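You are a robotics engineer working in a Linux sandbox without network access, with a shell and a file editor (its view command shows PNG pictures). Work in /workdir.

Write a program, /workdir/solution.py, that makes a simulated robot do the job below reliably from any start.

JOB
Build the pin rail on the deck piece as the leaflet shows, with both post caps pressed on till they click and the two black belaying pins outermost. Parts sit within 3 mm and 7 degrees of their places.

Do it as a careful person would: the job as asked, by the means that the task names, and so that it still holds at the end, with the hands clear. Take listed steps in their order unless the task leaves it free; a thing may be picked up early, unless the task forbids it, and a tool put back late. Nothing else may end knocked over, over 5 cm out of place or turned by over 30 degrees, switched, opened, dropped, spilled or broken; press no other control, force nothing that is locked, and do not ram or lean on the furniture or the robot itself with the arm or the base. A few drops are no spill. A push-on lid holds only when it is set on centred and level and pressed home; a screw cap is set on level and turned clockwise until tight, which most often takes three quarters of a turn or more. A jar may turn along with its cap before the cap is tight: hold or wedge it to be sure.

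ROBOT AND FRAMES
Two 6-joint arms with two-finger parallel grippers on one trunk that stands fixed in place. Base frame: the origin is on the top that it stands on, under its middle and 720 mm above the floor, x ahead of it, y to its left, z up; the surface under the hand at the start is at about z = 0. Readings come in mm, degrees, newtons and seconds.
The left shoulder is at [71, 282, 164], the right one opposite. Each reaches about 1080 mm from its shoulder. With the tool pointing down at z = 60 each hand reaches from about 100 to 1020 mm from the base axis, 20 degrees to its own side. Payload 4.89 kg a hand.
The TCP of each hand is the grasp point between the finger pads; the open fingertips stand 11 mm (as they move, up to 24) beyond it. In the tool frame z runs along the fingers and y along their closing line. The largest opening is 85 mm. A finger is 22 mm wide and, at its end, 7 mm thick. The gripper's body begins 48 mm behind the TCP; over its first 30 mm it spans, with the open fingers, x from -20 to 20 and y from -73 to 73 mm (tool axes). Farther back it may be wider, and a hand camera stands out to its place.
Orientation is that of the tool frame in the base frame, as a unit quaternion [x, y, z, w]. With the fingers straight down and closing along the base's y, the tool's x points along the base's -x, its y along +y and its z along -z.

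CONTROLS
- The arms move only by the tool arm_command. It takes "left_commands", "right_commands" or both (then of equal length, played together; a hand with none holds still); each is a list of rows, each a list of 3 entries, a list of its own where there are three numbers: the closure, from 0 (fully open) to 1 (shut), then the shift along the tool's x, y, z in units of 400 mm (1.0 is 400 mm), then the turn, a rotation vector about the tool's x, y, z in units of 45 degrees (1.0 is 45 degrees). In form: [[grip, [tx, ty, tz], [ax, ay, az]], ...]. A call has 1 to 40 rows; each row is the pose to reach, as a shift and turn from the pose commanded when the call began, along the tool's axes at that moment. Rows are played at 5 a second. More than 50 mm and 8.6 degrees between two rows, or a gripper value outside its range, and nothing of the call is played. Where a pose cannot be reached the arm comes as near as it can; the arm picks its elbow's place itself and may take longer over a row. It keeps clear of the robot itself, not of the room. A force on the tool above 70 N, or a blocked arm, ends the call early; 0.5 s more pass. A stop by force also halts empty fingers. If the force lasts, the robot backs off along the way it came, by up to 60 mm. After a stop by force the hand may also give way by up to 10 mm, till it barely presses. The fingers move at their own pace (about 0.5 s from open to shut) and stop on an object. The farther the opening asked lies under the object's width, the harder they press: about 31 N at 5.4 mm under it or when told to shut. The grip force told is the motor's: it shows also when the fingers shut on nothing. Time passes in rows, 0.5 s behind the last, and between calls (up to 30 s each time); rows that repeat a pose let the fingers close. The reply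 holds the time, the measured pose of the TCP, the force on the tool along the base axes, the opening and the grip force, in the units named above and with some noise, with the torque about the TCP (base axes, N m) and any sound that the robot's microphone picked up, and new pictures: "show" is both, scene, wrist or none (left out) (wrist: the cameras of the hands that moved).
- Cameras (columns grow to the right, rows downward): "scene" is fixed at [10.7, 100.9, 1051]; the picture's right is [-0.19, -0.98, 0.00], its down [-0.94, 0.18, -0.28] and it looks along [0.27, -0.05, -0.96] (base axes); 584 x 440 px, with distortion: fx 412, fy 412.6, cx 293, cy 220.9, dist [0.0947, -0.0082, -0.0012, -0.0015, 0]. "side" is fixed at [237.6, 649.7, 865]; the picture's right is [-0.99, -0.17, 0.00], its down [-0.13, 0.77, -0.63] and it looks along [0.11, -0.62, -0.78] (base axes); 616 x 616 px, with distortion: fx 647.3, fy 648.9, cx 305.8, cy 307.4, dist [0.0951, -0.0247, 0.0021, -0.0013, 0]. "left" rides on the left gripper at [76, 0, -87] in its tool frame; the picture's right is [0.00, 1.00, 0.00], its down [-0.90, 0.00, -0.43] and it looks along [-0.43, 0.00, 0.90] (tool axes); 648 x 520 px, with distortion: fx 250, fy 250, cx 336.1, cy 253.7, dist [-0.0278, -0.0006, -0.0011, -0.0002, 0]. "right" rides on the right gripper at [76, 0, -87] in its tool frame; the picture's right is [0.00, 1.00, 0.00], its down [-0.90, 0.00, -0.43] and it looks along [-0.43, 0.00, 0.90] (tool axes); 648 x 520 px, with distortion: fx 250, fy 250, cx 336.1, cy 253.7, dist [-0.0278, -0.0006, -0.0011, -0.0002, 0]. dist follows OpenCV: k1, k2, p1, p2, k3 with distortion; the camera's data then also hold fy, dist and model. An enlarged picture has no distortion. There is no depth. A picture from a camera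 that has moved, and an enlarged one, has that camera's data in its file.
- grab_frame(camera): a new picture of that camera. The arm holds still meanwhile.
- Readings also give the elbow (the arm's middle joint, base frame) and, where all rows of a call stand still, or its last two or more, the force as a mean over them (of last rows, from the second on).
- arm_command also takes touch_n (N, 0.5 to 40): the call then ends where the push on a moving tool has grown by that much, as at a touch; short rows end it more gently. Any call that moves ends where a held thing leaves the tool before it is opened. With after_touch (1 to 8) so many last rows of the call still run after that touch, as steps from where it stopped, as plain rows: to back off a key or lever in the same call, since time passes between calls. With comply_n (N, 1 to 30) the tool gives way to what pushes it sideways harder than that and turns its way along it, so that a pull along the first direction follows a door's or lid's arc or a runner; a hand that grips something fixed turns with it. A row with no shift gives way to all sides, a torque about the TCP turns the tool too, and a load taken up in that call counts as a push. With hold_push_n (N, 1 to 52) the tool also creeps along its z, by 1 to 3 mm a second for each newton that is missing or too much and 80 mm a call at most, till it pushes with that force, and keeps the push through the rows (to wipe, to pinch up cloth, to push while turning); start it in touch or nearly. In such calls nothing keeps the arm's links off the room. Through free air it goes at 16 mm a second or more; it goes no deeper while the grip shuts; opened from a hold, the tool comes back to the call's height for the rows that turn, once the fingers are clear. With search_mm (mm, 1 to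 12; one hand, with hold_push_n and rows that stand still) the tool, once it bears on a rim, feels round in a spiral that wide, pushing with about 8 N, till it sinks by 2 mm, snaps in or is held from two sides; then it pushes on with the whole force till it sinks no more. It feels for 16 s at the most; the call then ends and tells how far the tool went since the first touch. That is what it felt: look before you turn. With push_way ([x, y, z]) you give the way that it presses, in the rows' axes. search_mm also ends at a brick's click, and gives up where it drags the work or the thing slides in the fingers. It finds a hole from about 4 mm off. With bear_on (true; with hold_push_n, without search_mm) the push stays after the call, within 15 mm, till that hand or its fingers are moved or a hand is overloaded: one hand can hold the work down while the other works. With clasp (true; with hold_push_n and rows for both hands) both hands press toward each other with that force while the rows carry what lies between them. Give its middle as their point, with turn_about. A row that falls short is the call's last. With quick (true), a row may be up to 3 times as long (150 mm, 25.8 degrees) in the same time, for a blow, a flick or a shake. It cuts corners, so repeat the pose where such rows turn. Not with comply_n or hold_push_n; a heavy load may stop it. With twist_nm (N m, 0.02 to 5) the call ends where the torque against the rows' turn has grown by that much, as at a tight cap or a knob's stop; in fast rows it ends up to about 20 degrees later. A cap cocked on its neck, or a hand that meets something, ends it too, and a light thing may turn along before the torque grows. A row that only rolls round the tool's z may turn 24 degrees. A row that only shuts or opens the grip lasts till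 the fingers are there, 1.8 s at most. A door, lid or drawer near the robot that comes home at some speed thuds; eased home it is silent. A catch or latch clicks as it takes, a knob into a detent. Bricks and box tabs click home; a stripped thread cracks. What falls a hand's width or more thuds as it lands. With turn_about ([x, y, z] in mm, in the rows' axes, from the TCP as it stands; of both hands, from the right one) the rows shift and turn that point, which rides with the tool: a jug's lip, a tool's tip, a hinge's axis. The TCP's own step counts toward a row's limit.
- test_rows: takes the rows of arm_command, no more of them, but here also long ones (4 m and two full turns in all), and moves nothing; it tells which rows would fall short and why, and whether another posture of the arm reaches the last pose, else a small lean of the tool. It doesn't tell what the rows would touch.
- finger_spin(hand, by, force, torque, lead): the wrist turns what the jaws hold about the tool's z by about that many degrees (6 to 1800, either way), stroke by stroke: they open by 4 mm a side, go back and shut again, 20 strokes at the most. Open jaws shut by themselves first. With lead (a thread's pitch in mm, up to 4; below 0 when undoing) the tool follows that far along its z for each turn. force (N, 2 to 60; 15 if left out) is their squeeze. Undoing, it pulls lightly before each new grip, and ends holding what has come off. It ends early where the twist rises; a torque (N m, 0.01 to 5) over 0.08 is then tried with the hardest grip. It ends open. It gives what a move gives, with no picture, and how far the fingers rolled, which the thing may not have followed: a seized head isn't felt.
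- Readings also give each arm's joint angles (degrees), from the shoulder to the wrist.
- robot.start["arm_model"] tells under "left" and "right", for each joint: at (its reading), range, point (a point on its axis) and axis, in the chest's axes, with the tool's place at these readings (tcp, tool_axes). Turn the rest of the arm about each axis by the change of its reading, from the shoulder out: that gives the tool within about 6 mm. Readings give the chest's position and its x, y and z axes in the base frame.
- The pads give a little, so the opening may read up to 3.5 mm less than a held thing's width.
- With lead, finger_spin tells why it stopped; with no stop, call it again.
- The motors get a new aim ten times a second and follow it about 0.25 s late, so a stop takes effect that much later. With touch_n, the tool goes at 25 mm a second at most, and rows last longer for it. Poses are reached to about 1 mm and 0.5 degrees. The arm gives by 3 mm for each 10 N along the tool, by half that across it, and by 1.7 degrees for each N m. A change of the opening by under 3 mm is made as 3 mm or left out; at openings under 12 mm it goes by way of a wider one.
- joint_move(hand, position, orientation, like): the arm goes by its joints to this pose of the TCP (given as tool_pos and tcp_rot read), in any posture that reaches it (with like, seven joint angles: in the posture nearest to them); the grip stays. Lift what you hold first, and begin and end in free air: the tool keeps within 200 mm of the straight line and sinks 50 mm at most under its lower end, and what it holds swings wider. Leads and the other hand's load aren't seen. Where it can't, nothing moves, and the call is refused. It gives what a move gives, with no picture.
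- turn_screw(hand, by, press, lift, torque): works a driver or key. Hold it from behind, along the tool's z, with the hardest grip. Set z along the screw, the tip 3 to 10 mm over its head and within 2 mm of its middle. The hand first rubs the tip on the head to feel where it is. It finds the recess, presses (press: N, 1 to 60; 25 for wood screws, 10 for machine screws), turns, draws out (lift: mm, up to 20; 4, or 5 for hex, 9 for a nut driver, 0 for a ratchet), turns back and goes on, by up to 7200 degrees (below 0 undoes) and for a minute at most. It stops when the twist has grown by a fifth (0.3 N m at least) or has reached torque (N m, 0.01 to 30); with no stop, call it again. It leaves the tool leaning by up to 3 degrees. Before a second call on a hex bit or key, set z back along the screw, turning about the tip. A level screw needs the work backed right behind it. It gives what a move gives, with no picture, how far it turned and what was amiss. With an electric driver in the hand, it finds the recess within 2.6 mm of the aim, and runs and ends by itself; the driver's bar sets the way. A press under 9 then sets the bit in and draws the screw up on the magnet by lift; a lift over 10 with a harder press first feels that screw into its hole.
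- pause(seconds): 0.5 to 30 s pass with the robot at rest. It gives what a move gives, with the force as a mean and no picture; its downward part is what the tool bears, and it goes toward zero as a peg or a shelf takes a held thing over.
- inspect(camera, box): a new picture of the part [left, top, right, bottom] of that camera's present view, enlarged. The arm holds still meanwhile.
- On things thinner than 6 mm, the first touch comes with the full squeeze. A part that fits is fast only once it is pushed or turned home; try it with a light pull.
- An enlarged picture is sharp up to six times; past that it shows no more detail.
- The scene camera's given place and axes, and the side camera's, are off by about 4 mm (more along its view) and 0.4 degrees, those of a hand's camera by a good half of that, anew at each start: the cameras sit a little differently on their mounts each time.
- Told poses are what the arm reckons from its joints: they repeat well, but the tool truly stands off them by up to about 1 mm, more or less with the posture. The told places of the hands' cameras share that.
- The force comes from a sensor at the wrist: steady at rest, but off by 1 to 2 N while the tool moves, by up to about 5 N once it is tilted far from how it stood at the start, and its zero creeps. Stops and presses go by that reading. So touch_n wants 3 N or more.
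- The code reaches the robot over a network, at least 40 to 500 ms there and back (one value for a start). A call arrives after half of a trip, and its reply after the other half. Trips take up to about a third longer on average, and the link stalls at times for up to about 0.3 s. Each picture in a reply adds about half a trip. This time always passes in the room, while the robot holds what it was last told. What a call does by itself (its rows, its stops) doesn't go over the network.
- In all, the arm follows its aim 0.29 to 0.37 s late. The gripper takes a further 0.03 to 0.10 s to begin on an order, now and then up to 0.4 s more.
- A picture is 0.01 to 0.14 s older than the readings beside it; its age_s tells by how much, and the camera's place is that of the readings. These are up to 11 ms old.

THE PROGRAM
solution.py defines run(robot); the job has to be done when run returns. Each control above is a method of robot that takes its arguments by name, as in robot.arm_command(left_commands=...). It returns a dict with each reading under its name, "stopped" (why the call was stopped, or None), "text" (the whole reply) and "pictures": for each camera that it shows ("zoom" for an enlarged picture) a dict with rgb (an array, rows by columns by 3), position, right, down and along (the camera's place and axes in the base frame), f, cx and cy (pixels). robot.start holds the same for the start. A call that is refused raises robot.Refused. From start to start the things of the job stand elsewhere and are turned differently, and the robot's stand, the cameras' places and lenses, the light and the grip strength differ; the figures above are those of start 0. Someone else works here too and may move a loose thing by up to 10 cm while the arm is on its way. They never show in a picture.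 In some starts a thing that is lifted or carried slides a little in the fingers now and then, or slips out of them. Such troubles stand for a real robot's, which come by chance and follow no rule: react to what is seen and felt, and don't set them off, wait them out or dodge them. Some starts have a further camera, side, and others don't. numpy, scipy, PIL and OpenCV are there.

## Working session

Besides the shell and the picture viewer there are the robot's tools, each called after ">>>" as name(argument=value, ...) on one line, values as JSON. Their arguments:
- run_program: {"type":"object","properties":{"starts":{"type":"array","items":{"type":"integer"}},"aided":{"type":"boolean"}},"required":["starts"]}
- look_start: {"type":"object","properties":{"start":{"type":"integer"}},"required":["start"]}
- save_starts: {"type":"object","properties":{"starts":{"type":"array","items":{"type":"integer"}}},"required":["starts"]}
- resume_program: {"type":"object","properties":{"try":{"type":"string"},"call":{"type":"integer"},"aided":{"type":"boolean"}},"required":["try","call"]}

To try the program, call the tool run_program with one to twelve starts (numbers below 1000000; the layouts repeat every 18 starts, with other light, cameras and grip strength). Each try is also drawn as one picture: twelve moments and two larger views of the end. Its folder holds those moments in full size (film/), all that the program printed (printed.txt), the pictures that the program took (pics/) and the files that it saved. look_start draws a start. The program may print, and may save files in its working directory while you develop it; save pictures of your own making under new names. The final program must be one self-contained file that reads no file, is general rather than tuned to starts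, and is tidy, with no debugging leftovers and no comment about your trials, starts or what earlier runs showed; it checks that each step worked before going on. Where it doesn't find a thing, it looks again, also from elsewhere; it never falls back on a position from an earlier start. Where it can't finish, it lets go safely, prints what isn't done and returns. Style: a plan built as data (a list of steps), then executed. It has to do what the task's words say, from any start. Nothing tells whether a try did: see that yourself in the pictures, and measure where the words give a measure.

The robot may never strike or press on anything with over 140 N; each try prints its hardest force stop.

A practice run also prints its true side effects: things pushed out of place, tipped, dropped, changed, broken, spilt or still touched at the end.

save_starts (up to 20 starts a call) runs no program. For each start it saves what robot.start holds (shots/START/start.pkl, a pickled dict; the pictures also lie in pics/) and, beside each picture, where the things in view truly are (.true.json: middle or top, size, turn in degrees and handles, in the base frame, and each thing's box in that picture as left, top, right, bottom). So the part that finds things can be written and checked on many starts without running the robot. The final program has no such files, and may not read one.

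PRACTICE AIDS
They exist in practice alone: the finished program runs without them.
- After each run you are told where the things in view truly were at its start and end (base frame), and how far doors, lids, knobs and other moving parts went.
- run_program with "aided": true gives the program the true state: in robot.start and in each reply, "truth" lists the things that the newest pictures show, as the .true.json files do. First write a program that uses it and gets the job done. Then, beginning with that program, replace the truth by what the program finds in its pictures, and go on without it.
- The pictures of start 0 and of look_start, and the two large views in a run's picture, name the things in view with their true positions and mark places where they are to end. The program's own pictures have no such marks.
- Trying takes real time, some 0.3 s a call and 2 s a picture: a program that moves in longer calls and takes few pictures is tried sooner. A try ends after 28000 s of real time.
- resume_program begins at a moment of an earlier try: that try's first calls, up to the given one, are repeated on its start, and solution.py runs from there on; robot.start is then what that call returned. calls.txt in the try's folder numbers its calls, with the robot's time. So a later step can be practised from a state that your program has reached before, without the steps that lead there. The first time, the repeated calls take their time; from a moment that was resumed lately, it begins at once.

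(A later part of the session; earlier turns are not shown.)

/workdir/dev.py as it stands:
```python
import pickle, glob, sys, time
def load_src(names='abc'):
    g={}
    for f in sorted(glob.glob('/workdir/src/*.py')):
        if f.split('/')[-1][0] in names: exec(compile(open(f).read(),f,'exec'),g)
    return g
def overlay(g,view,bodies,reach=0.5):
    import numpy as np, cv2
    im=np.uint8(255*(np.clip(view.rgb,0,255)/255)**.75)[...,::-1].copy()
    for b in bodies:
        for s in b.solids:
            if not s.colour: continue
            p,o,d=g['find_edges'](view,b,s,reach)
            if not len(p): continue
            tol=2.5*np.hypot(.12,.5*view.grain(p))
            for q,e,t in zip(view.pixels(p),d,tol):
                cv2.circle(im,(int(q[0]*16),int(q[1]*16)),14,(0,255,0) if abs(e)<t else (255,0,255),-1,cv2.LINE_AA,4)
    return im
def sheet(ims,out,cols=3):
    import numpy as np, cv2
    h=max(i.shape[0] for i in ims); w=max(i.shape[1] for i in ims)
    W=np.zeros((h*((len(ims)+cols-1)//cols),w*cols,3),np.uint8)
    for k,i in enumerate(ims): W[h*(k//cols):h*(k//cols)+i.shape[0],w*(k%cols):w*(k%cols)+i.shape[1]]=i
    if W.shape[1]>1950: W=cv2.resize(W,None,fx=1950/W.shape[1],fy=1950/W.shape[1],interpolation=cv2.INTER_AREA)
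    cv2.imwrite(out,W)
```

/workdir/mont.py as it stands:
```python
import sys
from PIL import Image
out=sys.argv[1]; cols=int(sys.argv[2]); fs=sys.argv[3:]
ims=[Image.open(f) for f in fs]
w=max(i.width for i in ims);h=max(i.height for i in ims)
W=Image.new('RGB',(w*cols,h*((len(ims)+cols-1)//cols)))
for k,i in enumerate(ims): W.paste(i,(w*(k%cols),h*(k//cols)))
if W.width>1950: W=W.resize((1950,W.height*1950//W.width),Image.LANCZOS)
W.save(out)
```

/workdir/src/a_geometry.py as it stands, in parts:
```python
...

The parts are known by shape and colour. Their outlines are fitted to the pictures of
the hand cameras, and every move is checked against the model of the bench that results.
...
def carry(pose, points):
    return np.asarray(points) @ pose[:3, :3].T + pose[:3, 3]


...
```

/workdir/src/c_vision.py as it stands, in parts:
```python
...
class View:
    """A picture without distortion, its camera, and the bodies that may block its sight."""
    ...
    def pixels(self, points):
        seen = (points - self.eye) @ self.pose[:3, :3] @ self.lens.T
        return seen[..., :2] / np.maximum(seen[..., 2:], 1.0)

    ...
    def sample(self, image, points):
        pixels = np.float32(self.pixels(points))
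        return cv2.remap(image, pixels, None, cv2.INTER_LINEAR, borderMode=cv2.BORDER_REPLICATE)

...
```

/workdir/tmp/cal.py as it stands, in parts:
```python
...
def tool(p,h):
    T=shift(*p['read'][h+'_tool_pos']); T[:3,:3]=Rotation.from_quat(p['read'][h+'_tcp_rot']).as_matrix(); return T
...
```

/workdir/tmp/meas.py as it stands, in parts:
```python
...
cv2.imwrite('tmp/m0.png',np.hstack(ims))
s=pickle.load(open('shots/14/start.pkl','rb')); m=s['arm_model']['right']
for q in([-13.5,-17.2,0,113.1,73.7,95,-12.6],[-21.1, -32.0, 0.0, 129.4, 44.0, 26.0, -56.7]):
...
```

```bash
cd /workdir && R=runs/006_start11; grep -E "^(left|right) to|stopped in|leant" $R/printed.txt | cut -c1-230 | head -90; ls $R/*_z*.png; python3 mont.py tmp/m1.png 5 $R/*_z*.png
```

```text
left to [450. 300. 330.] err [-0.5 -0.5 -0.4] [-0.11 -0.11  0.  ] F [-0.9, -0.2, 0.2] gap 85.3 0.2 J [-2.1, -14.7, 0.0, 105.2, 90.7, 89.8, -2.1] t 2.0 None
right to [ 400. -330.  330.] err [-0.2 -0.3  0.3] [ 0.11 -0.23  0.11] F [0.3, 0.0, 0.4] gap 85.3 0.0 J [-7.7, -23.2, 0.0, 110.7, 87.7, 89.9, -7.8] t 3.5 None
left to [ 330. -100.  200.] err [-0.4 -0.9  0.2] [0.23 0.   0.  ] F [-0.4, -0.2, 0.2] gap 85.3 0.1 J [49.5, 14.1, 0.0, 95.9, 109.9, 90.1, 49.5] t 7.0 None
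left to [ 330. -175.  150.] err [-0.4 -0.4 -0.5] [0. 0. 0.] F [0.2, 0.7, 0.1] gap 30.4 0.1 J [53.8, 25.1, 0.0, 88.5, 113.6, 90.0, 53.8] t 8.9 None
left to [ 330. -175.   74.] err [-0.2 -0.4  0.3] [0. 0. 0.] F [-0.2, 0.6, 0.4] gap 30.4 0.0 J [53.8, 30.0, 0.0, 93.4, 123.4, 90.0, 53.8] t 10.8 None
left to [ 330. -175.   74.] err [-0.2 -0.3 -0.2] [0. 0. 0.] F [-0.3, 0.0, 0.7] gap 11.6 37.0 J [53.8, 30.0, 0.0, 93.4, 123.5, 90.0, 53.8] t 12.5 None
left to [ 330. -175.  200.] err [-0.3  0.  -0.1] [0. 0. 0.] F [-0.2, -0.3, 0.0] gap 11.6 36.7 J [53.8, 22.7, 0.0, 84.2, 106.9, 90.0, 53.8] t 15.1 None
left to [330. 100. 240.] err [-0.8 -0.8 -0.8] [0.   0.   0.11] F [-0.5, -0.5, 0.5] gap 11.6 37.0 J [31.3, -11.2, 0.0, 115.9, 104.7, 90.0, 31.4] t 17.4 None
left to [330. 100. 275.] err [ 0.3 -0.1 -0.5] [-0.24  0.08  0.16] F [-0.4, 0.1, -0.6] gap 11.6 37.2 J [31.0, -12.3, 0.0, 111.5, 99.3, 89.8, -58.9] t 21.8 None
right to [ 330. -150.  250.] err [ 0.1 -0.3  0.4] [0. 0. 0.] F [0.6, 2.4, 3.3] gap 85.3 0.1 J [-23.8, -11.0, 0.0, 137.0, 36.1, 23.7, -89.9] t 25.0 None
right to [ 330. -120.  220.] err [0.2 0.  0.3] [ 0.   -0.23  0.23] F [0.9, 2.4, 3.6] gap 85.3 0.1 J [-16.8, -6.1, 0.0, 138.9, 42.8, 17.0, -0.1] t 28.2 None
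right to [330.  60. 170.] err [-0.4 -0.4 -0.4] [ 0.11  0.23 -0.11] F [0.7, 2.3, 3.6] gap 85.3 0.0 J [19.5, 12.6, 0.0, 129.6, 52.3, -19.6, 0.4] t 30.7 None
left to [330. 100. 275.] err [ 0.4  0.  -0.5] [-0.24  0.08  0.16] F [-0.2, 0.0, -0.7] gap 11.6 37.2 J [31.0, -12.3, 0.0, 111.5, 99.3, 89.8, -58.9] t 32.6 None
left to [330. 100. 275.] err [ 0.3  0.  -0.7] [-0.26  0.02 -0.  ] F [0.1, -0.1, -0.4] gap 11.6 36.6 J [31.1, -12.3, 0.0, 111.6, 99.4, 89.8, -28.9] t 35.6 None
right to [ 330. -120.  220.] err [-0.8  0.  -0.5] [ 0.    0.23 -0.23] F [0.7, 2.8, 3.4] gap 85.3 0.1 J [-17.0, -6.4, 0.0, 139.3, 43.0, 16.8, 0.3] t 38.3 None
right to [ 330. -150.  250.] err [-0.3 -0.5 -0.2] [ 0.16 -0.16 -0.16] F [1.0, 3.3, 3.3] gap 85.3 0.1 J [-23.8, -10.9, 0.0, 137.2, 35.9, 23.7, -90.6] t 41.5 None
left to [250. 104. 200.] err [-0.4 -0.3 -0.2] [-0.34 -0.23  0.23] F [0.3, 0.0, 0.0] gap 11.6 36.4 J [37.7, -17.6, 0.0, 126.6, 109.4, 89.9, 37.9] t 43.9 None
left to [250. 104.  76.] err [ 1.3 -0.8  7.8] [-0.34 -0.34  0.23] F [-0.1, 0.1, 21.3] gap 11.6 36.2 J [37.7, -6.7, 0.0, 138.5, 132.3, 90.0, 37.9] t 45.6 None
left to [250. 104.  76.] err [ 1.3 -0.6  7.7] [-0.34 -0.34  0.23] F [0.0, -0.6, -0.2] gap 44.8 0.1 J [37.7, -6.7, 0.0, 138.5, 132.4, 90.1, 37.9] t 48.1 None
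left to [250. 104. 200.] err [ 0.  -0.7 -0.3] [-0.34  0.    0.23] F [0.1, 0.0, -0.5] gap 44.8 0.1 J [37.6, -17.5, 0.0, 126.5, 109.2, 89.8, 37.8] t 49.7 None
left to [390. 175. 180.] err [ 0.4 -0.4 -0.2] [-0.34  0.11  0.11] F [-0.4, -0.1, -0.3] gap 44.8 0.0 J [17.4, -9.3, 0.0, 123.6, 114.4, 89.7, 17.6] t 51.7 None
left to [390. 175. 100.] err [-0.2 -0.6  0.3] [-0.23  0.11  0.11] F [-0.2, 0.2, 0.4] gap 44.8 0.0 J [17.5, -2.2, 0.0, 131.2, 128.9, 89.8, 17.7] t 53.5 None
left to [390. 175. 100.] err [ 0.  -0.5  0.1] [-0.34  0.11  0.11] F [-0.4, 0.3, 0.2] gap 22.0 36.5 J [17.5, -2.2, 0.0, 131.2, 129.0, 89.7, 17.6] t 55.3 None
left to [390. 175. 220.] err [-0.2 -0.2 -0.3] [-0.34  0.    0.11] F [-0.4, 0.1, -0.7] gap 22.0 37.2 J [17.5, -11.6, 0.0, 119.2, 107.7, 89.8, 17.6] t 57.8 None
left to [330. 100. 280.] err [-0.4 -0.2 -0.2] [-0.16  0.16 -0.16] F [-0.1, 0.8, 0.5] gap 22.0 36.4 J [31.1, -12.4, 0.0, 110.8, 98.4, 89.8, -58.9] t 62.3 None
right to [ 330. -150.  250.] err [-0.3 -0.4 -0.3] [ 0.16 -0.08 -0.08] F [0.6, 3.1, 2.9] gap 85.3 0.1 J [-23.8, -10.8, 0.0, 137.2, 35.9, 23.7, -90.5] t 63.3 None
right to [ 330. -120.  220.] err [-0.2 -0.6  0. ] [ 0.06  0.06 -0.29] F [0.6, 2.3, 3.6] gap 85.3 0.1 J [-17.1, -6.3, 0.0, 139.2, 42.5, 16.8, -0.4] t 66.6 None
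right to [330.  60. 170.] err [-0.5  0.   0.1] [ 0.11 -0.   -0.34] F [0.8, 2.2, 3.6] gap 85.3 0.0 J [19.6, 12.4, 0.0, 129.7, 52.5, -19.9, 0.3] t 69.0 None
left to [330. 100. 280.] err [-0.4 -0.1 -0.2] [-0.16  0.16 -0.  ] F [0.3, 0.7, 0.5] gap 22.0 37.0 J [31.1, -12.4, 0.0, 110.8, 98.4, 89.8, -58.9] t 70.9 None
left to [330. 100. 280.] err [-0.4 -0.1 -0.6] [-0.26  0.02 -0.1 ] F [0.4, 0.3, -0.5] gap 22.0 37.1 J [31.1, -12.5, 0.0, 110.9, 98.6, 89.8, -28.9] t 74.3 None
right to [ 330. -120.  220.] err [-0.3 -0.2  0.3] [ 0.   -0.11 -0.11] F [0.6, 2.7, 3.2] gap 85.3 0.1 J [-17.0, -6.4, 0.0, 139.1, 42.8, 16.9, 0.0] t 77.2 None
right to [ 330. -150.  250.] err [-0.4 -0.2  0.2] [-0.32  0.08 -0.24] F [0.6, 2.4, 2.9] gap 85.3 0.0 J [-23.8, -11.4, 0.0, 137.3, 36.5, 23.7, -89.3] t 80.5 None
left to [390. 175. 200.] err [-0.3  0.  -0.2] [-0.34  0.11 -0.23] F [-0.2, -0.1, 0.0] gap 22.0 37.4 J [17.4, -10.6, 0.0, 121.5, 110.9, 89.7, 17.3] t 82.9 None
left to [390. 175. 120.] err [-0.5 -0.3 -0.1] [-0.23  0.11 -0.23] F [-0.1, 0.0, 1.0] gap 22.0 37.3 J [17.5, -4.4, 0.0, 129.6, 125.2, 89.7, 17.3] t 84.7 None
left to [390. 175. 101.] err [ 0.  -0.3  0.1] [-0.23  0.11 -0.23] F [0.3, 0.1, -0.2] gap 22.0 37.0 J [17.4, -2.3, 0.0, 131.1, 128.7, 89.7, 17.2] t 87.0 None
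left to [390. 175. 101.] err [ 0.  -0.3  0. ] [-0.23  0.11 -0.23] F [0.1, 0.1, -0.3] gap 44.8 0.0 J [17.4, -2.3, 0.0, 131.1, 128.7, 89.7, 17.2] t 88.6 None
left to [390. 175. 200.] err [-0.1 -0.4 -0.1] [-0.34  0.   -0.23] F [-0.1, 0.6, 0.3] gap 44.8 0.1 J [17.4, -10.6, 0.0, 121.5, 111.0, 89.7, 17.2] t 90.0 None
left to [287. 189. 200.] err [-0.1  0.  -0.2] [-0.34 -0.11 -0.23] F [0.3, -0.4, 0.1] gap 44.8 0.1 J [20.9, -25.6, 0.0, 131.2, 105.8, 89.8, 20.7] t 91.6 None
left to [287.  189.   35.5] err [-0.3 -0.5  0.2] [-0.23  0.23 -0.23] F [0.2, 0.0, 0.2] gap 44.8 0.1 J [21.0, -6.4, 0.0, 148.3, 141.8, 89.7, 20.7] t 93.4 None
left to [287.  189.   35.5] err [-0.4 -0.4  0.1] [-0.23  0.11 -0.23] F [0.3, 0.1, 0.3] gap 19.2 36.8 J [21.0, -6.4, 0.0, 148.3, 141.9, 89.7, 20.7] t 95.3 None
left to [287. 189. 200.] err [-0.7 -0.1 -0.2] [-0.23  0.11 -0.23] F [0.2, 0.5, -0.5] gap 19.2 36.6 J [20.9, -25.6, 0.0, 131.2, 105.6, 89.7, 20.7] t 97.6 None
left to [330. 100. 254.] err [-0.4 -0.4 -0.1] [-0.32 -0.    0.16] F [-0.1, 0.6, -0.2] gap 19.2 37.1 J [31.1, -11.9, 0.0, 114.3, 102.6, 89.7, -58.9] t 101.9 None
right to [ 330. -150.  250.] err [-0.4 -0.1  0.1] [-0.32  0.24 -0.08] F [0.6, 2.5, 2.9] gap 85.3 0.0 J [-23.8, -11.4, 0.0, 137.3, 36.5, 23.7, -89.3] t 103.0 None
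right to [ 330. -120.  220.] err [-0.4 -0.6  0. ] [0. 0. 0.] F [0.8, 2.4, 3.2] gap 85.3 0.1 J [-17.1, -6.4, 0.0, 139.1, 42.9, 17.1, 0.1] t 106.5 None
right to [330.  60. 170.] err [-0.4  0.   0.1] [0. 0. 0.] F [0.8, 2.0, 3.5] gap 85.3 0.1 J [19.5, 12.6, 0.0, 129.4, 52.0, -19.5, -0.1] t 109.0 None
left to [330. 100. 254.] err [-0.4 -0.2 -0.1] [-0.32 -0.    0.16] F [-0.1, 0.3, -0.1] gap 19.2 36.9 J [31.0, -11.9, 0.0, 114.3, 102.6, 89.7, -58.8] t 110.9 None
left to [330. 100. 254.] err [-0.4 -0.2 -0.5] [ 0.1  -0.06 -0.1 ] F [-0.3, 0.6, -0.6] gap 19.2 36.9 J [31.3, -11.7, 0.0, 114.2, 102.5, 90.1, -28.8] t 113.4 None
right to [ 330. -120.  220.] err [-0.9 -0.1 -0.1] [-0.06 -0.06 -0.06] F [0.4, 2.9, 3.2] gap 85.3 0.0 J [-17.0, -6.6, 0.0, 139.3, 43.0, 16.9, 0.3] t 115.5 None
right to [ 330. -150.  250.] err [-0.6 -0.2  0.1] [-0.16  0.08 -0.24] F [0.6, 3.0, 2.6] gap 85.3 0.1 J [-23.9, -11.4, 0.0, 137.3, 36.3, 23.7, -89.4] t 118.7 None
left to [330. 100. 300.] err [-0.2 -0.1 -0.3] [-0.24  0.08  0.16] F [0.2, 0.5, -0.3] gap 19.2 36.6 J [31.1, -12.8, 0.0, 108.1, 95.4, 89.8, -58.7] t 121.2 None
right to [ 330. -120.  220.] err [-0.3 -0.5  0.3] [-0.23  0.11 -0.11] F [0.7, 2.3, 3.4] gap 85.3 0.0 J [-17.1, -6.7, 0.0, 139.3, 43.3, 16.9, 0.8] t 124.4 None
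right to [330.  60. 170.] err [ -0.4 -73.8  25.5] [-10.7   -0.6    0.87] F [1.3, 2.3, 3.2] gap 85.3 0.0 J [7.5, 42.9, 0.0, 122.9, -38.1, 15.6, -115.4] t 126.4 stopped in row 5 (right hand): the arm was blocked (forearm on somethin
the right forearm leant on something, up to 75 N
stopped in row 5 (right hand): the arm was blocked (forearm on something outside); the commanded pose is now the measured one
right to [ 330. -120.  220.] err [-0.3 -0.1 -0.1] [0.   0.11 0.11] F [0.9, 2.9, 3.3] gap 85.3 0.1 J [-16.9, -6.2, 0.0, 139.0, 42.8, 17.0, 0.2] t 128.9 None
right to [ 330. -150.  250.] err [-0.5 -0.1  0.1] [-0.16  0.24 -0.24] F [0.6, 2.6, 2.9] gap 85.3 0.0 J [-23.8, -11.3, 0.0, 137.3, 36.3, 23.6, -89.5] t 132.2 None
left to [287. 189. 200.] err [-0.4 -0.5 -0.8] [0.   0.23 0.34] F [-0.2, -0.2, 0.0] gap 19.6 36.9 J [21.1, -25.3, 0.0, 131.1, 105.6, 90.0, 21.4] t 135.4 None
left to [287. 189.  36.] err [-0.8 -0.8  0. ] [0.   0.11 0.23] F [-0.6, 0.0, 0.2] gap 19.6 37.3 J [21.2, -6.3, 0.0, 148.2, 141.7, 90.0, 21.4] t 137.3 None
left to [287. 189.  36.] err [-0.9 -0.7 -0.2] [0.   0.11 0.23] F [-0.4, -0.3, 0.9] gap 84.8 0.1 J [21.2, -6.3, 0.0, 148.2, 141.7, 90.0, 21.4] t 139.2 None
left to [287. 189. 200.] err [-0.8 -0.5 -0.3] [0.   0.11 0.23] F [-0.2, 0.0, 0.1] gap 84.8 0.1 J [21.2, -25.4, 0.0, 131.1, 105.6, 90.0, 21.4] t 141.0 None
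left to [380.  60. 200.] err [-0.3 -0.8 -0.9] [0.23 0.34 0.23] F [-0.3, 0.3, -0.1] gap 84.8 0.1 J [32.3, 0.2, 0.0, 111.9, 111.7, 90.1, 32.5] t 142.8 None
left to [380.  60.  70.] err [ 0.1 -0.3 -0.5] [0.   0.11 0.23] F [0.4, 0.6, 0.5] gap 84.8 0.1 J [32.2, 10.7, 0.0, 122.7, 133.3, 89.9, 32.4] t 145.0 None
left to [380.  60. 200.] err [-0.1 -0.2 -0.2] [0.   0.11 0.23] F [0.4, -0.2, -0.5] gap 84.8 0.0 J [32.2, 0.0, 0.0, 112.1, 112.0, 89.9, 32.4] t 147.5 None
runs/006_start11/001_zleftfingers.png
runs/006_start11/003_zleftpinholder.png
runs/006_start11/004_zleftpinholder.png
runs/006_start11/006_zleftpin.png
runs/006_start11/008_zrightpin.png
runs/006_start11/009_zrightpin.png
runs/006_start11/010_zrightpin.png
runs/006_start11/011_zrightpin.png
runs/006_start11/012_zrightpin.png
runs/006_start11/013_zrightpin.png
runs/006_start11/015_zleftpostholder.png
runs/006_start11/017_zleftpost.png
runs/006_start11/019_zrightpost.png
runs/006_start11/020_zrightpost.png
runs/006_start11/021_zrightpost.png
runs/006_start11/022_zrightpost.png
runs/006_start11/023_zrightpost.png
runs/006_start11/024_zrightpost.png
runs/006_start11/025_zrightpost.png
runs/006_start11/026_zrightpost.png
runs/006_start11/028_zleftcap.png
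runs/006_start11/030_zrightcap.png
runs/006_start11/031_zrightcap.png
runs/006_start11/033_zrightcapunder.png
runs/006_start11/035_zleftmortise.png
runs/006_start11/036_zleftdeckend.png
```

View /workdir/tmp/m1.png

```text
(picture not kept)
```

```bash
cd /workdir && cat > tmp/prof.py <<'EOF'
import sys; sys.path.insert(0,'/workdir'); sys.path.insert(0,'/workdir/tmp')
from cal import *
def L(n): return pickle.load(open(glob.glob(f'runs/006_start11/{n:03d}_*.pkl')[0],'rb'))
def rect(ns,z0,z1,half=16,s=14):
    zs=np.arange(z0,z1,1/s); ys=np.arange(-half,half,1/s)
    out=np.zeros((len(zs),len(ys),3),np.float32)
    for n in ns:
        p=L(n); v=View(p,'r'); v.rgb=np.float32(p['rgb']); T=tool(p,'left')
        P=np.zeros((len(zs),len(ys),3)); P[...,1]=ys; P[...,2]=zs[:,None]
        W=carry(T,P); px=v.pixels(W); ok=((px>2)&(px<v.size-3)).all(-1)
        out[ok]=v.sample(v.rgb,W)[ok]; print(n,carry(inv(T),v.eye))
    im=np.uint8(255*(out/255)**.7)[...,::-1].copy(); gr=im.copy()
    for z in range(z0,z1):
        cv2.line(gr,(0,(z-z0)*s),(9999,(z-z0)*s),(255,255,0) if z%5==0 else (255,255,255),1)
    for y in range(-half,half): cv2.line(gr,((y+half)*s,0),((y+half)*s,9999),(255,255,0) if y%5==0 else (255,255,255),1)
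    im=cv2.addWeighted(im,.7,gr,.3,0)
    for z in range(z0,z1):
        if z%5==0: cv2.putText(im,str(z),(0,(z-z0)*s+4),0,.5,(0,0,0),2)
    return im
sheet([rect([8,9,10],-5,100),rect([19,20,21,22],-5,100),rect([30],-5,100)],'tmp/m1.png')
EOF
python3 tmp/prof.py
```

```text
8 [-127.17   -1.02   29.34]
9 [-127.17   -1.02   29.34]
10 [-127.17   -1.02   29.34]
19 [-127.2    -0.5    34.16]
20 [-127.2    -0.5    34.16]
21 [-127.2    -0.5    34.16]
22 [-127.2    -0.5    34.16]
30 [-126.95   -0.66    8.52]
```

View /workdir/tmp/m1.png

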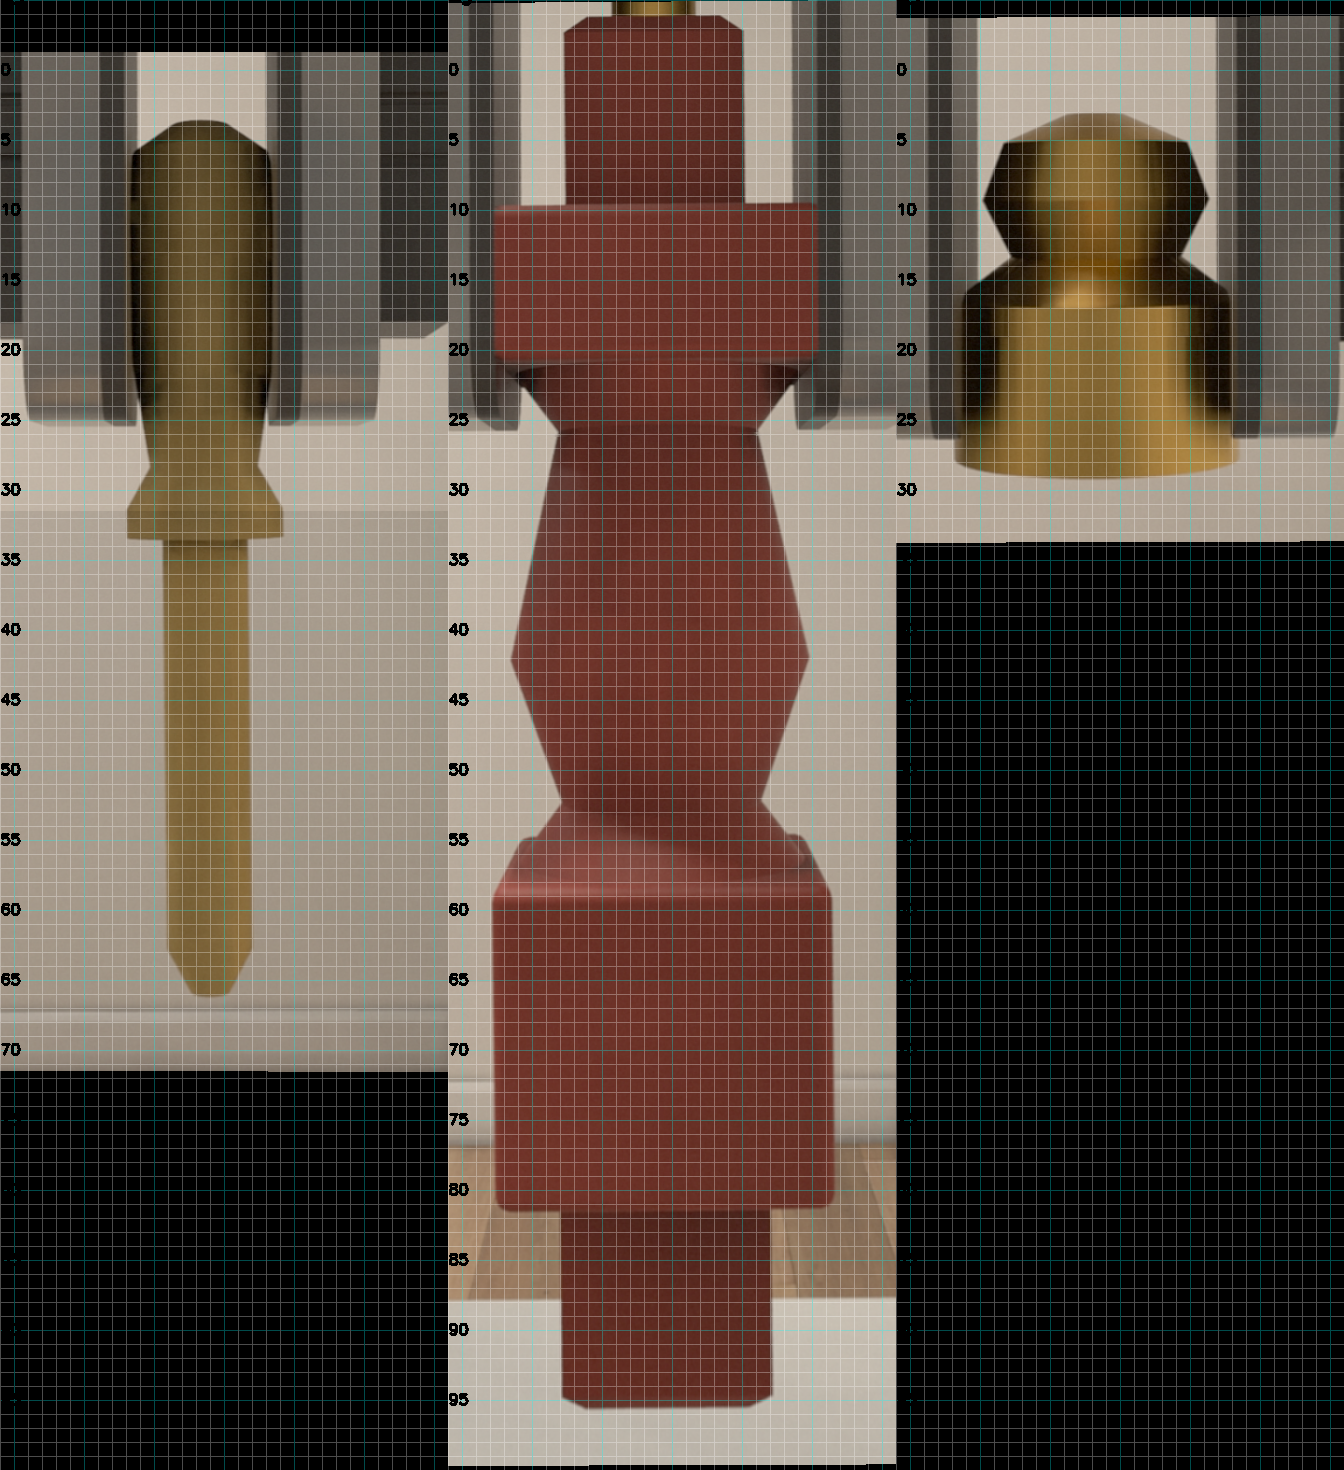

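```bash
cd /workdir
cat > tmp/walls.py <<'EOF'
import sys; sys.path.insert(0,'/workdir'); sys.path.insert(0,'/workdir/tmp')
from cal import *
import json
ims=[]
for s in range(18):
    st=pickle.load(open(f'shots/{s}/start.pkl','rb'))
    if s==0:
        print(json.dumps(st['arm_model'],default=str)); print({k:(v if k!='rgb' else v.shape) for k,v in st['pictures']['left'].items()}); print(st.keys())
    v=View(st['pictures']['scene'],'s')
    im=np.uint8(np.clip(v.rgb,0,255))[...,::-1].copy()
    for y,c in((520,(0,0,255)),(-520,(0,0,255)),(650,(0,255,0)),(-650,(0,255,0))):
        a,b=v.pixels(np.array([[-50,y,0],[700,y,0.]])).astype(int); cv2.line(im,tuple(a),tuple(b),c,1)
    cv2.putText(im,str(s),(5,25),0,1,(0,0,255),2); ims.append(im)
sheet(ims,'tmp/m1.png',4)
EOF
python3 tmp/walls.py
```

```text
{"left": {"at": [-4.76, 3.99, 0.0, 85.31, 89.27, 90.01, -4.75], "range": [[-170.0, 170.0], [-95.0, 112.0], [0.0, 0.0], [2.0, 164.0], [-66.0, 273.0], [-170.0, 170.0], [-175.0, 175.0]], "point": [[60.0, 420.0, 0.0], [71.5, 282.5, 0.0], [71.5, 282.5, 0.0], [90.1, 415.5, 424.0], [480.7, 448.0, 428.8], [491.2, 321.5, 428.8], [590.8, 329.8, 328.7]], "axis": [[0.0, 0.0, -1.0], [-0.0831, 0.9965, 0.0], [0.0, 0.0, 0.0], [-0.0831, 0.9965, 0.0], [0.0831, -0.9965, 0.0], [0.9965, 0.0831, -0.0007], [0.0007, -0.0001, 1.0]], "slides": [false, false, false, false, false, false, false], "tcp": [590.7, 329.8, 186.6], "tool_axes": [[-1.0, -0.0002, 0.0007], [-0.0002, 1.0, 0.0001], [-0.0007, 0.0001, -1.0]]}, "right": {"at": [14.33, 4.79, 0.0, 87.58, 92.31, 89.91, 14.38], "range": [[-170.0, 170.0], [-95.0, 112.0], [0.0, 0.0], [2.0, 164.0], [-66.0, 273.0], [-170.0, 170.0], [-175.0, 175.0]], "point": [[60.0, -420.0, 0.0], [25.8, -286.3, 0.0], [25.8, -286.3, 0.0], [92.6, -404.4, 423.6], [472.1, -307.5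, 407.4], [440.7, -184.4, 407.4], [537.4, -159.5, 307.3]], "axis": [[0.0, 0.0, 1.0], [-0.2476, 0.9689, 0.0], [0.0, 0.0, 0.0], [-0.2476, 0.9689, 0.0], [0.2476, -0.9689, 0.0], [-0.9689, -0.2476, 0.0009], [-0.0013, 0.0013, -1.0]], "slides": [false, false, false, false, false, false, false], "tcp": [537.2, -159.3, 165.2], "tool_axes": [[-1.0, 0.0008, 0.0013], [0.0008, 1.0, 0.0013], [-0.0013, 0.0013, -1.0]]}}
{'position': array([515. , 329.9, 437. ]), 'right': array([-0.,  1., -0.]), 'down': array([0.9 , 0.  , 0.43]), 'along': array([ 0.43, -0.  , -0.9 ]), 'f': 250.0, 'cx': 336.1, 'cy': 253.7, 'fy': 250.0, 'dist': array([-0.03, -0.  , -0.  , -0.  ,  0.  ]), 'model': 'radial', 'age_s': 0.08, 'rgb': (520, 648, 3)}
dict_keys(['stopped', 'text', 'clock', 'left_tool_pos', 'left_tcp_rot', 'left_force', 'left_torque', 'left_finger_gap', 'left_grip_force', 'left_joint angles', 'left_elbow', 'right_tool_pos', 'right_tcp_rot', 'right_force', 'right_torque', 'right_finger_gap', 'right_grip_force', 'right_joint angles', 'right_elbow', 'chest position', 'chest axes', 'pictures', 'arm_model'])
```

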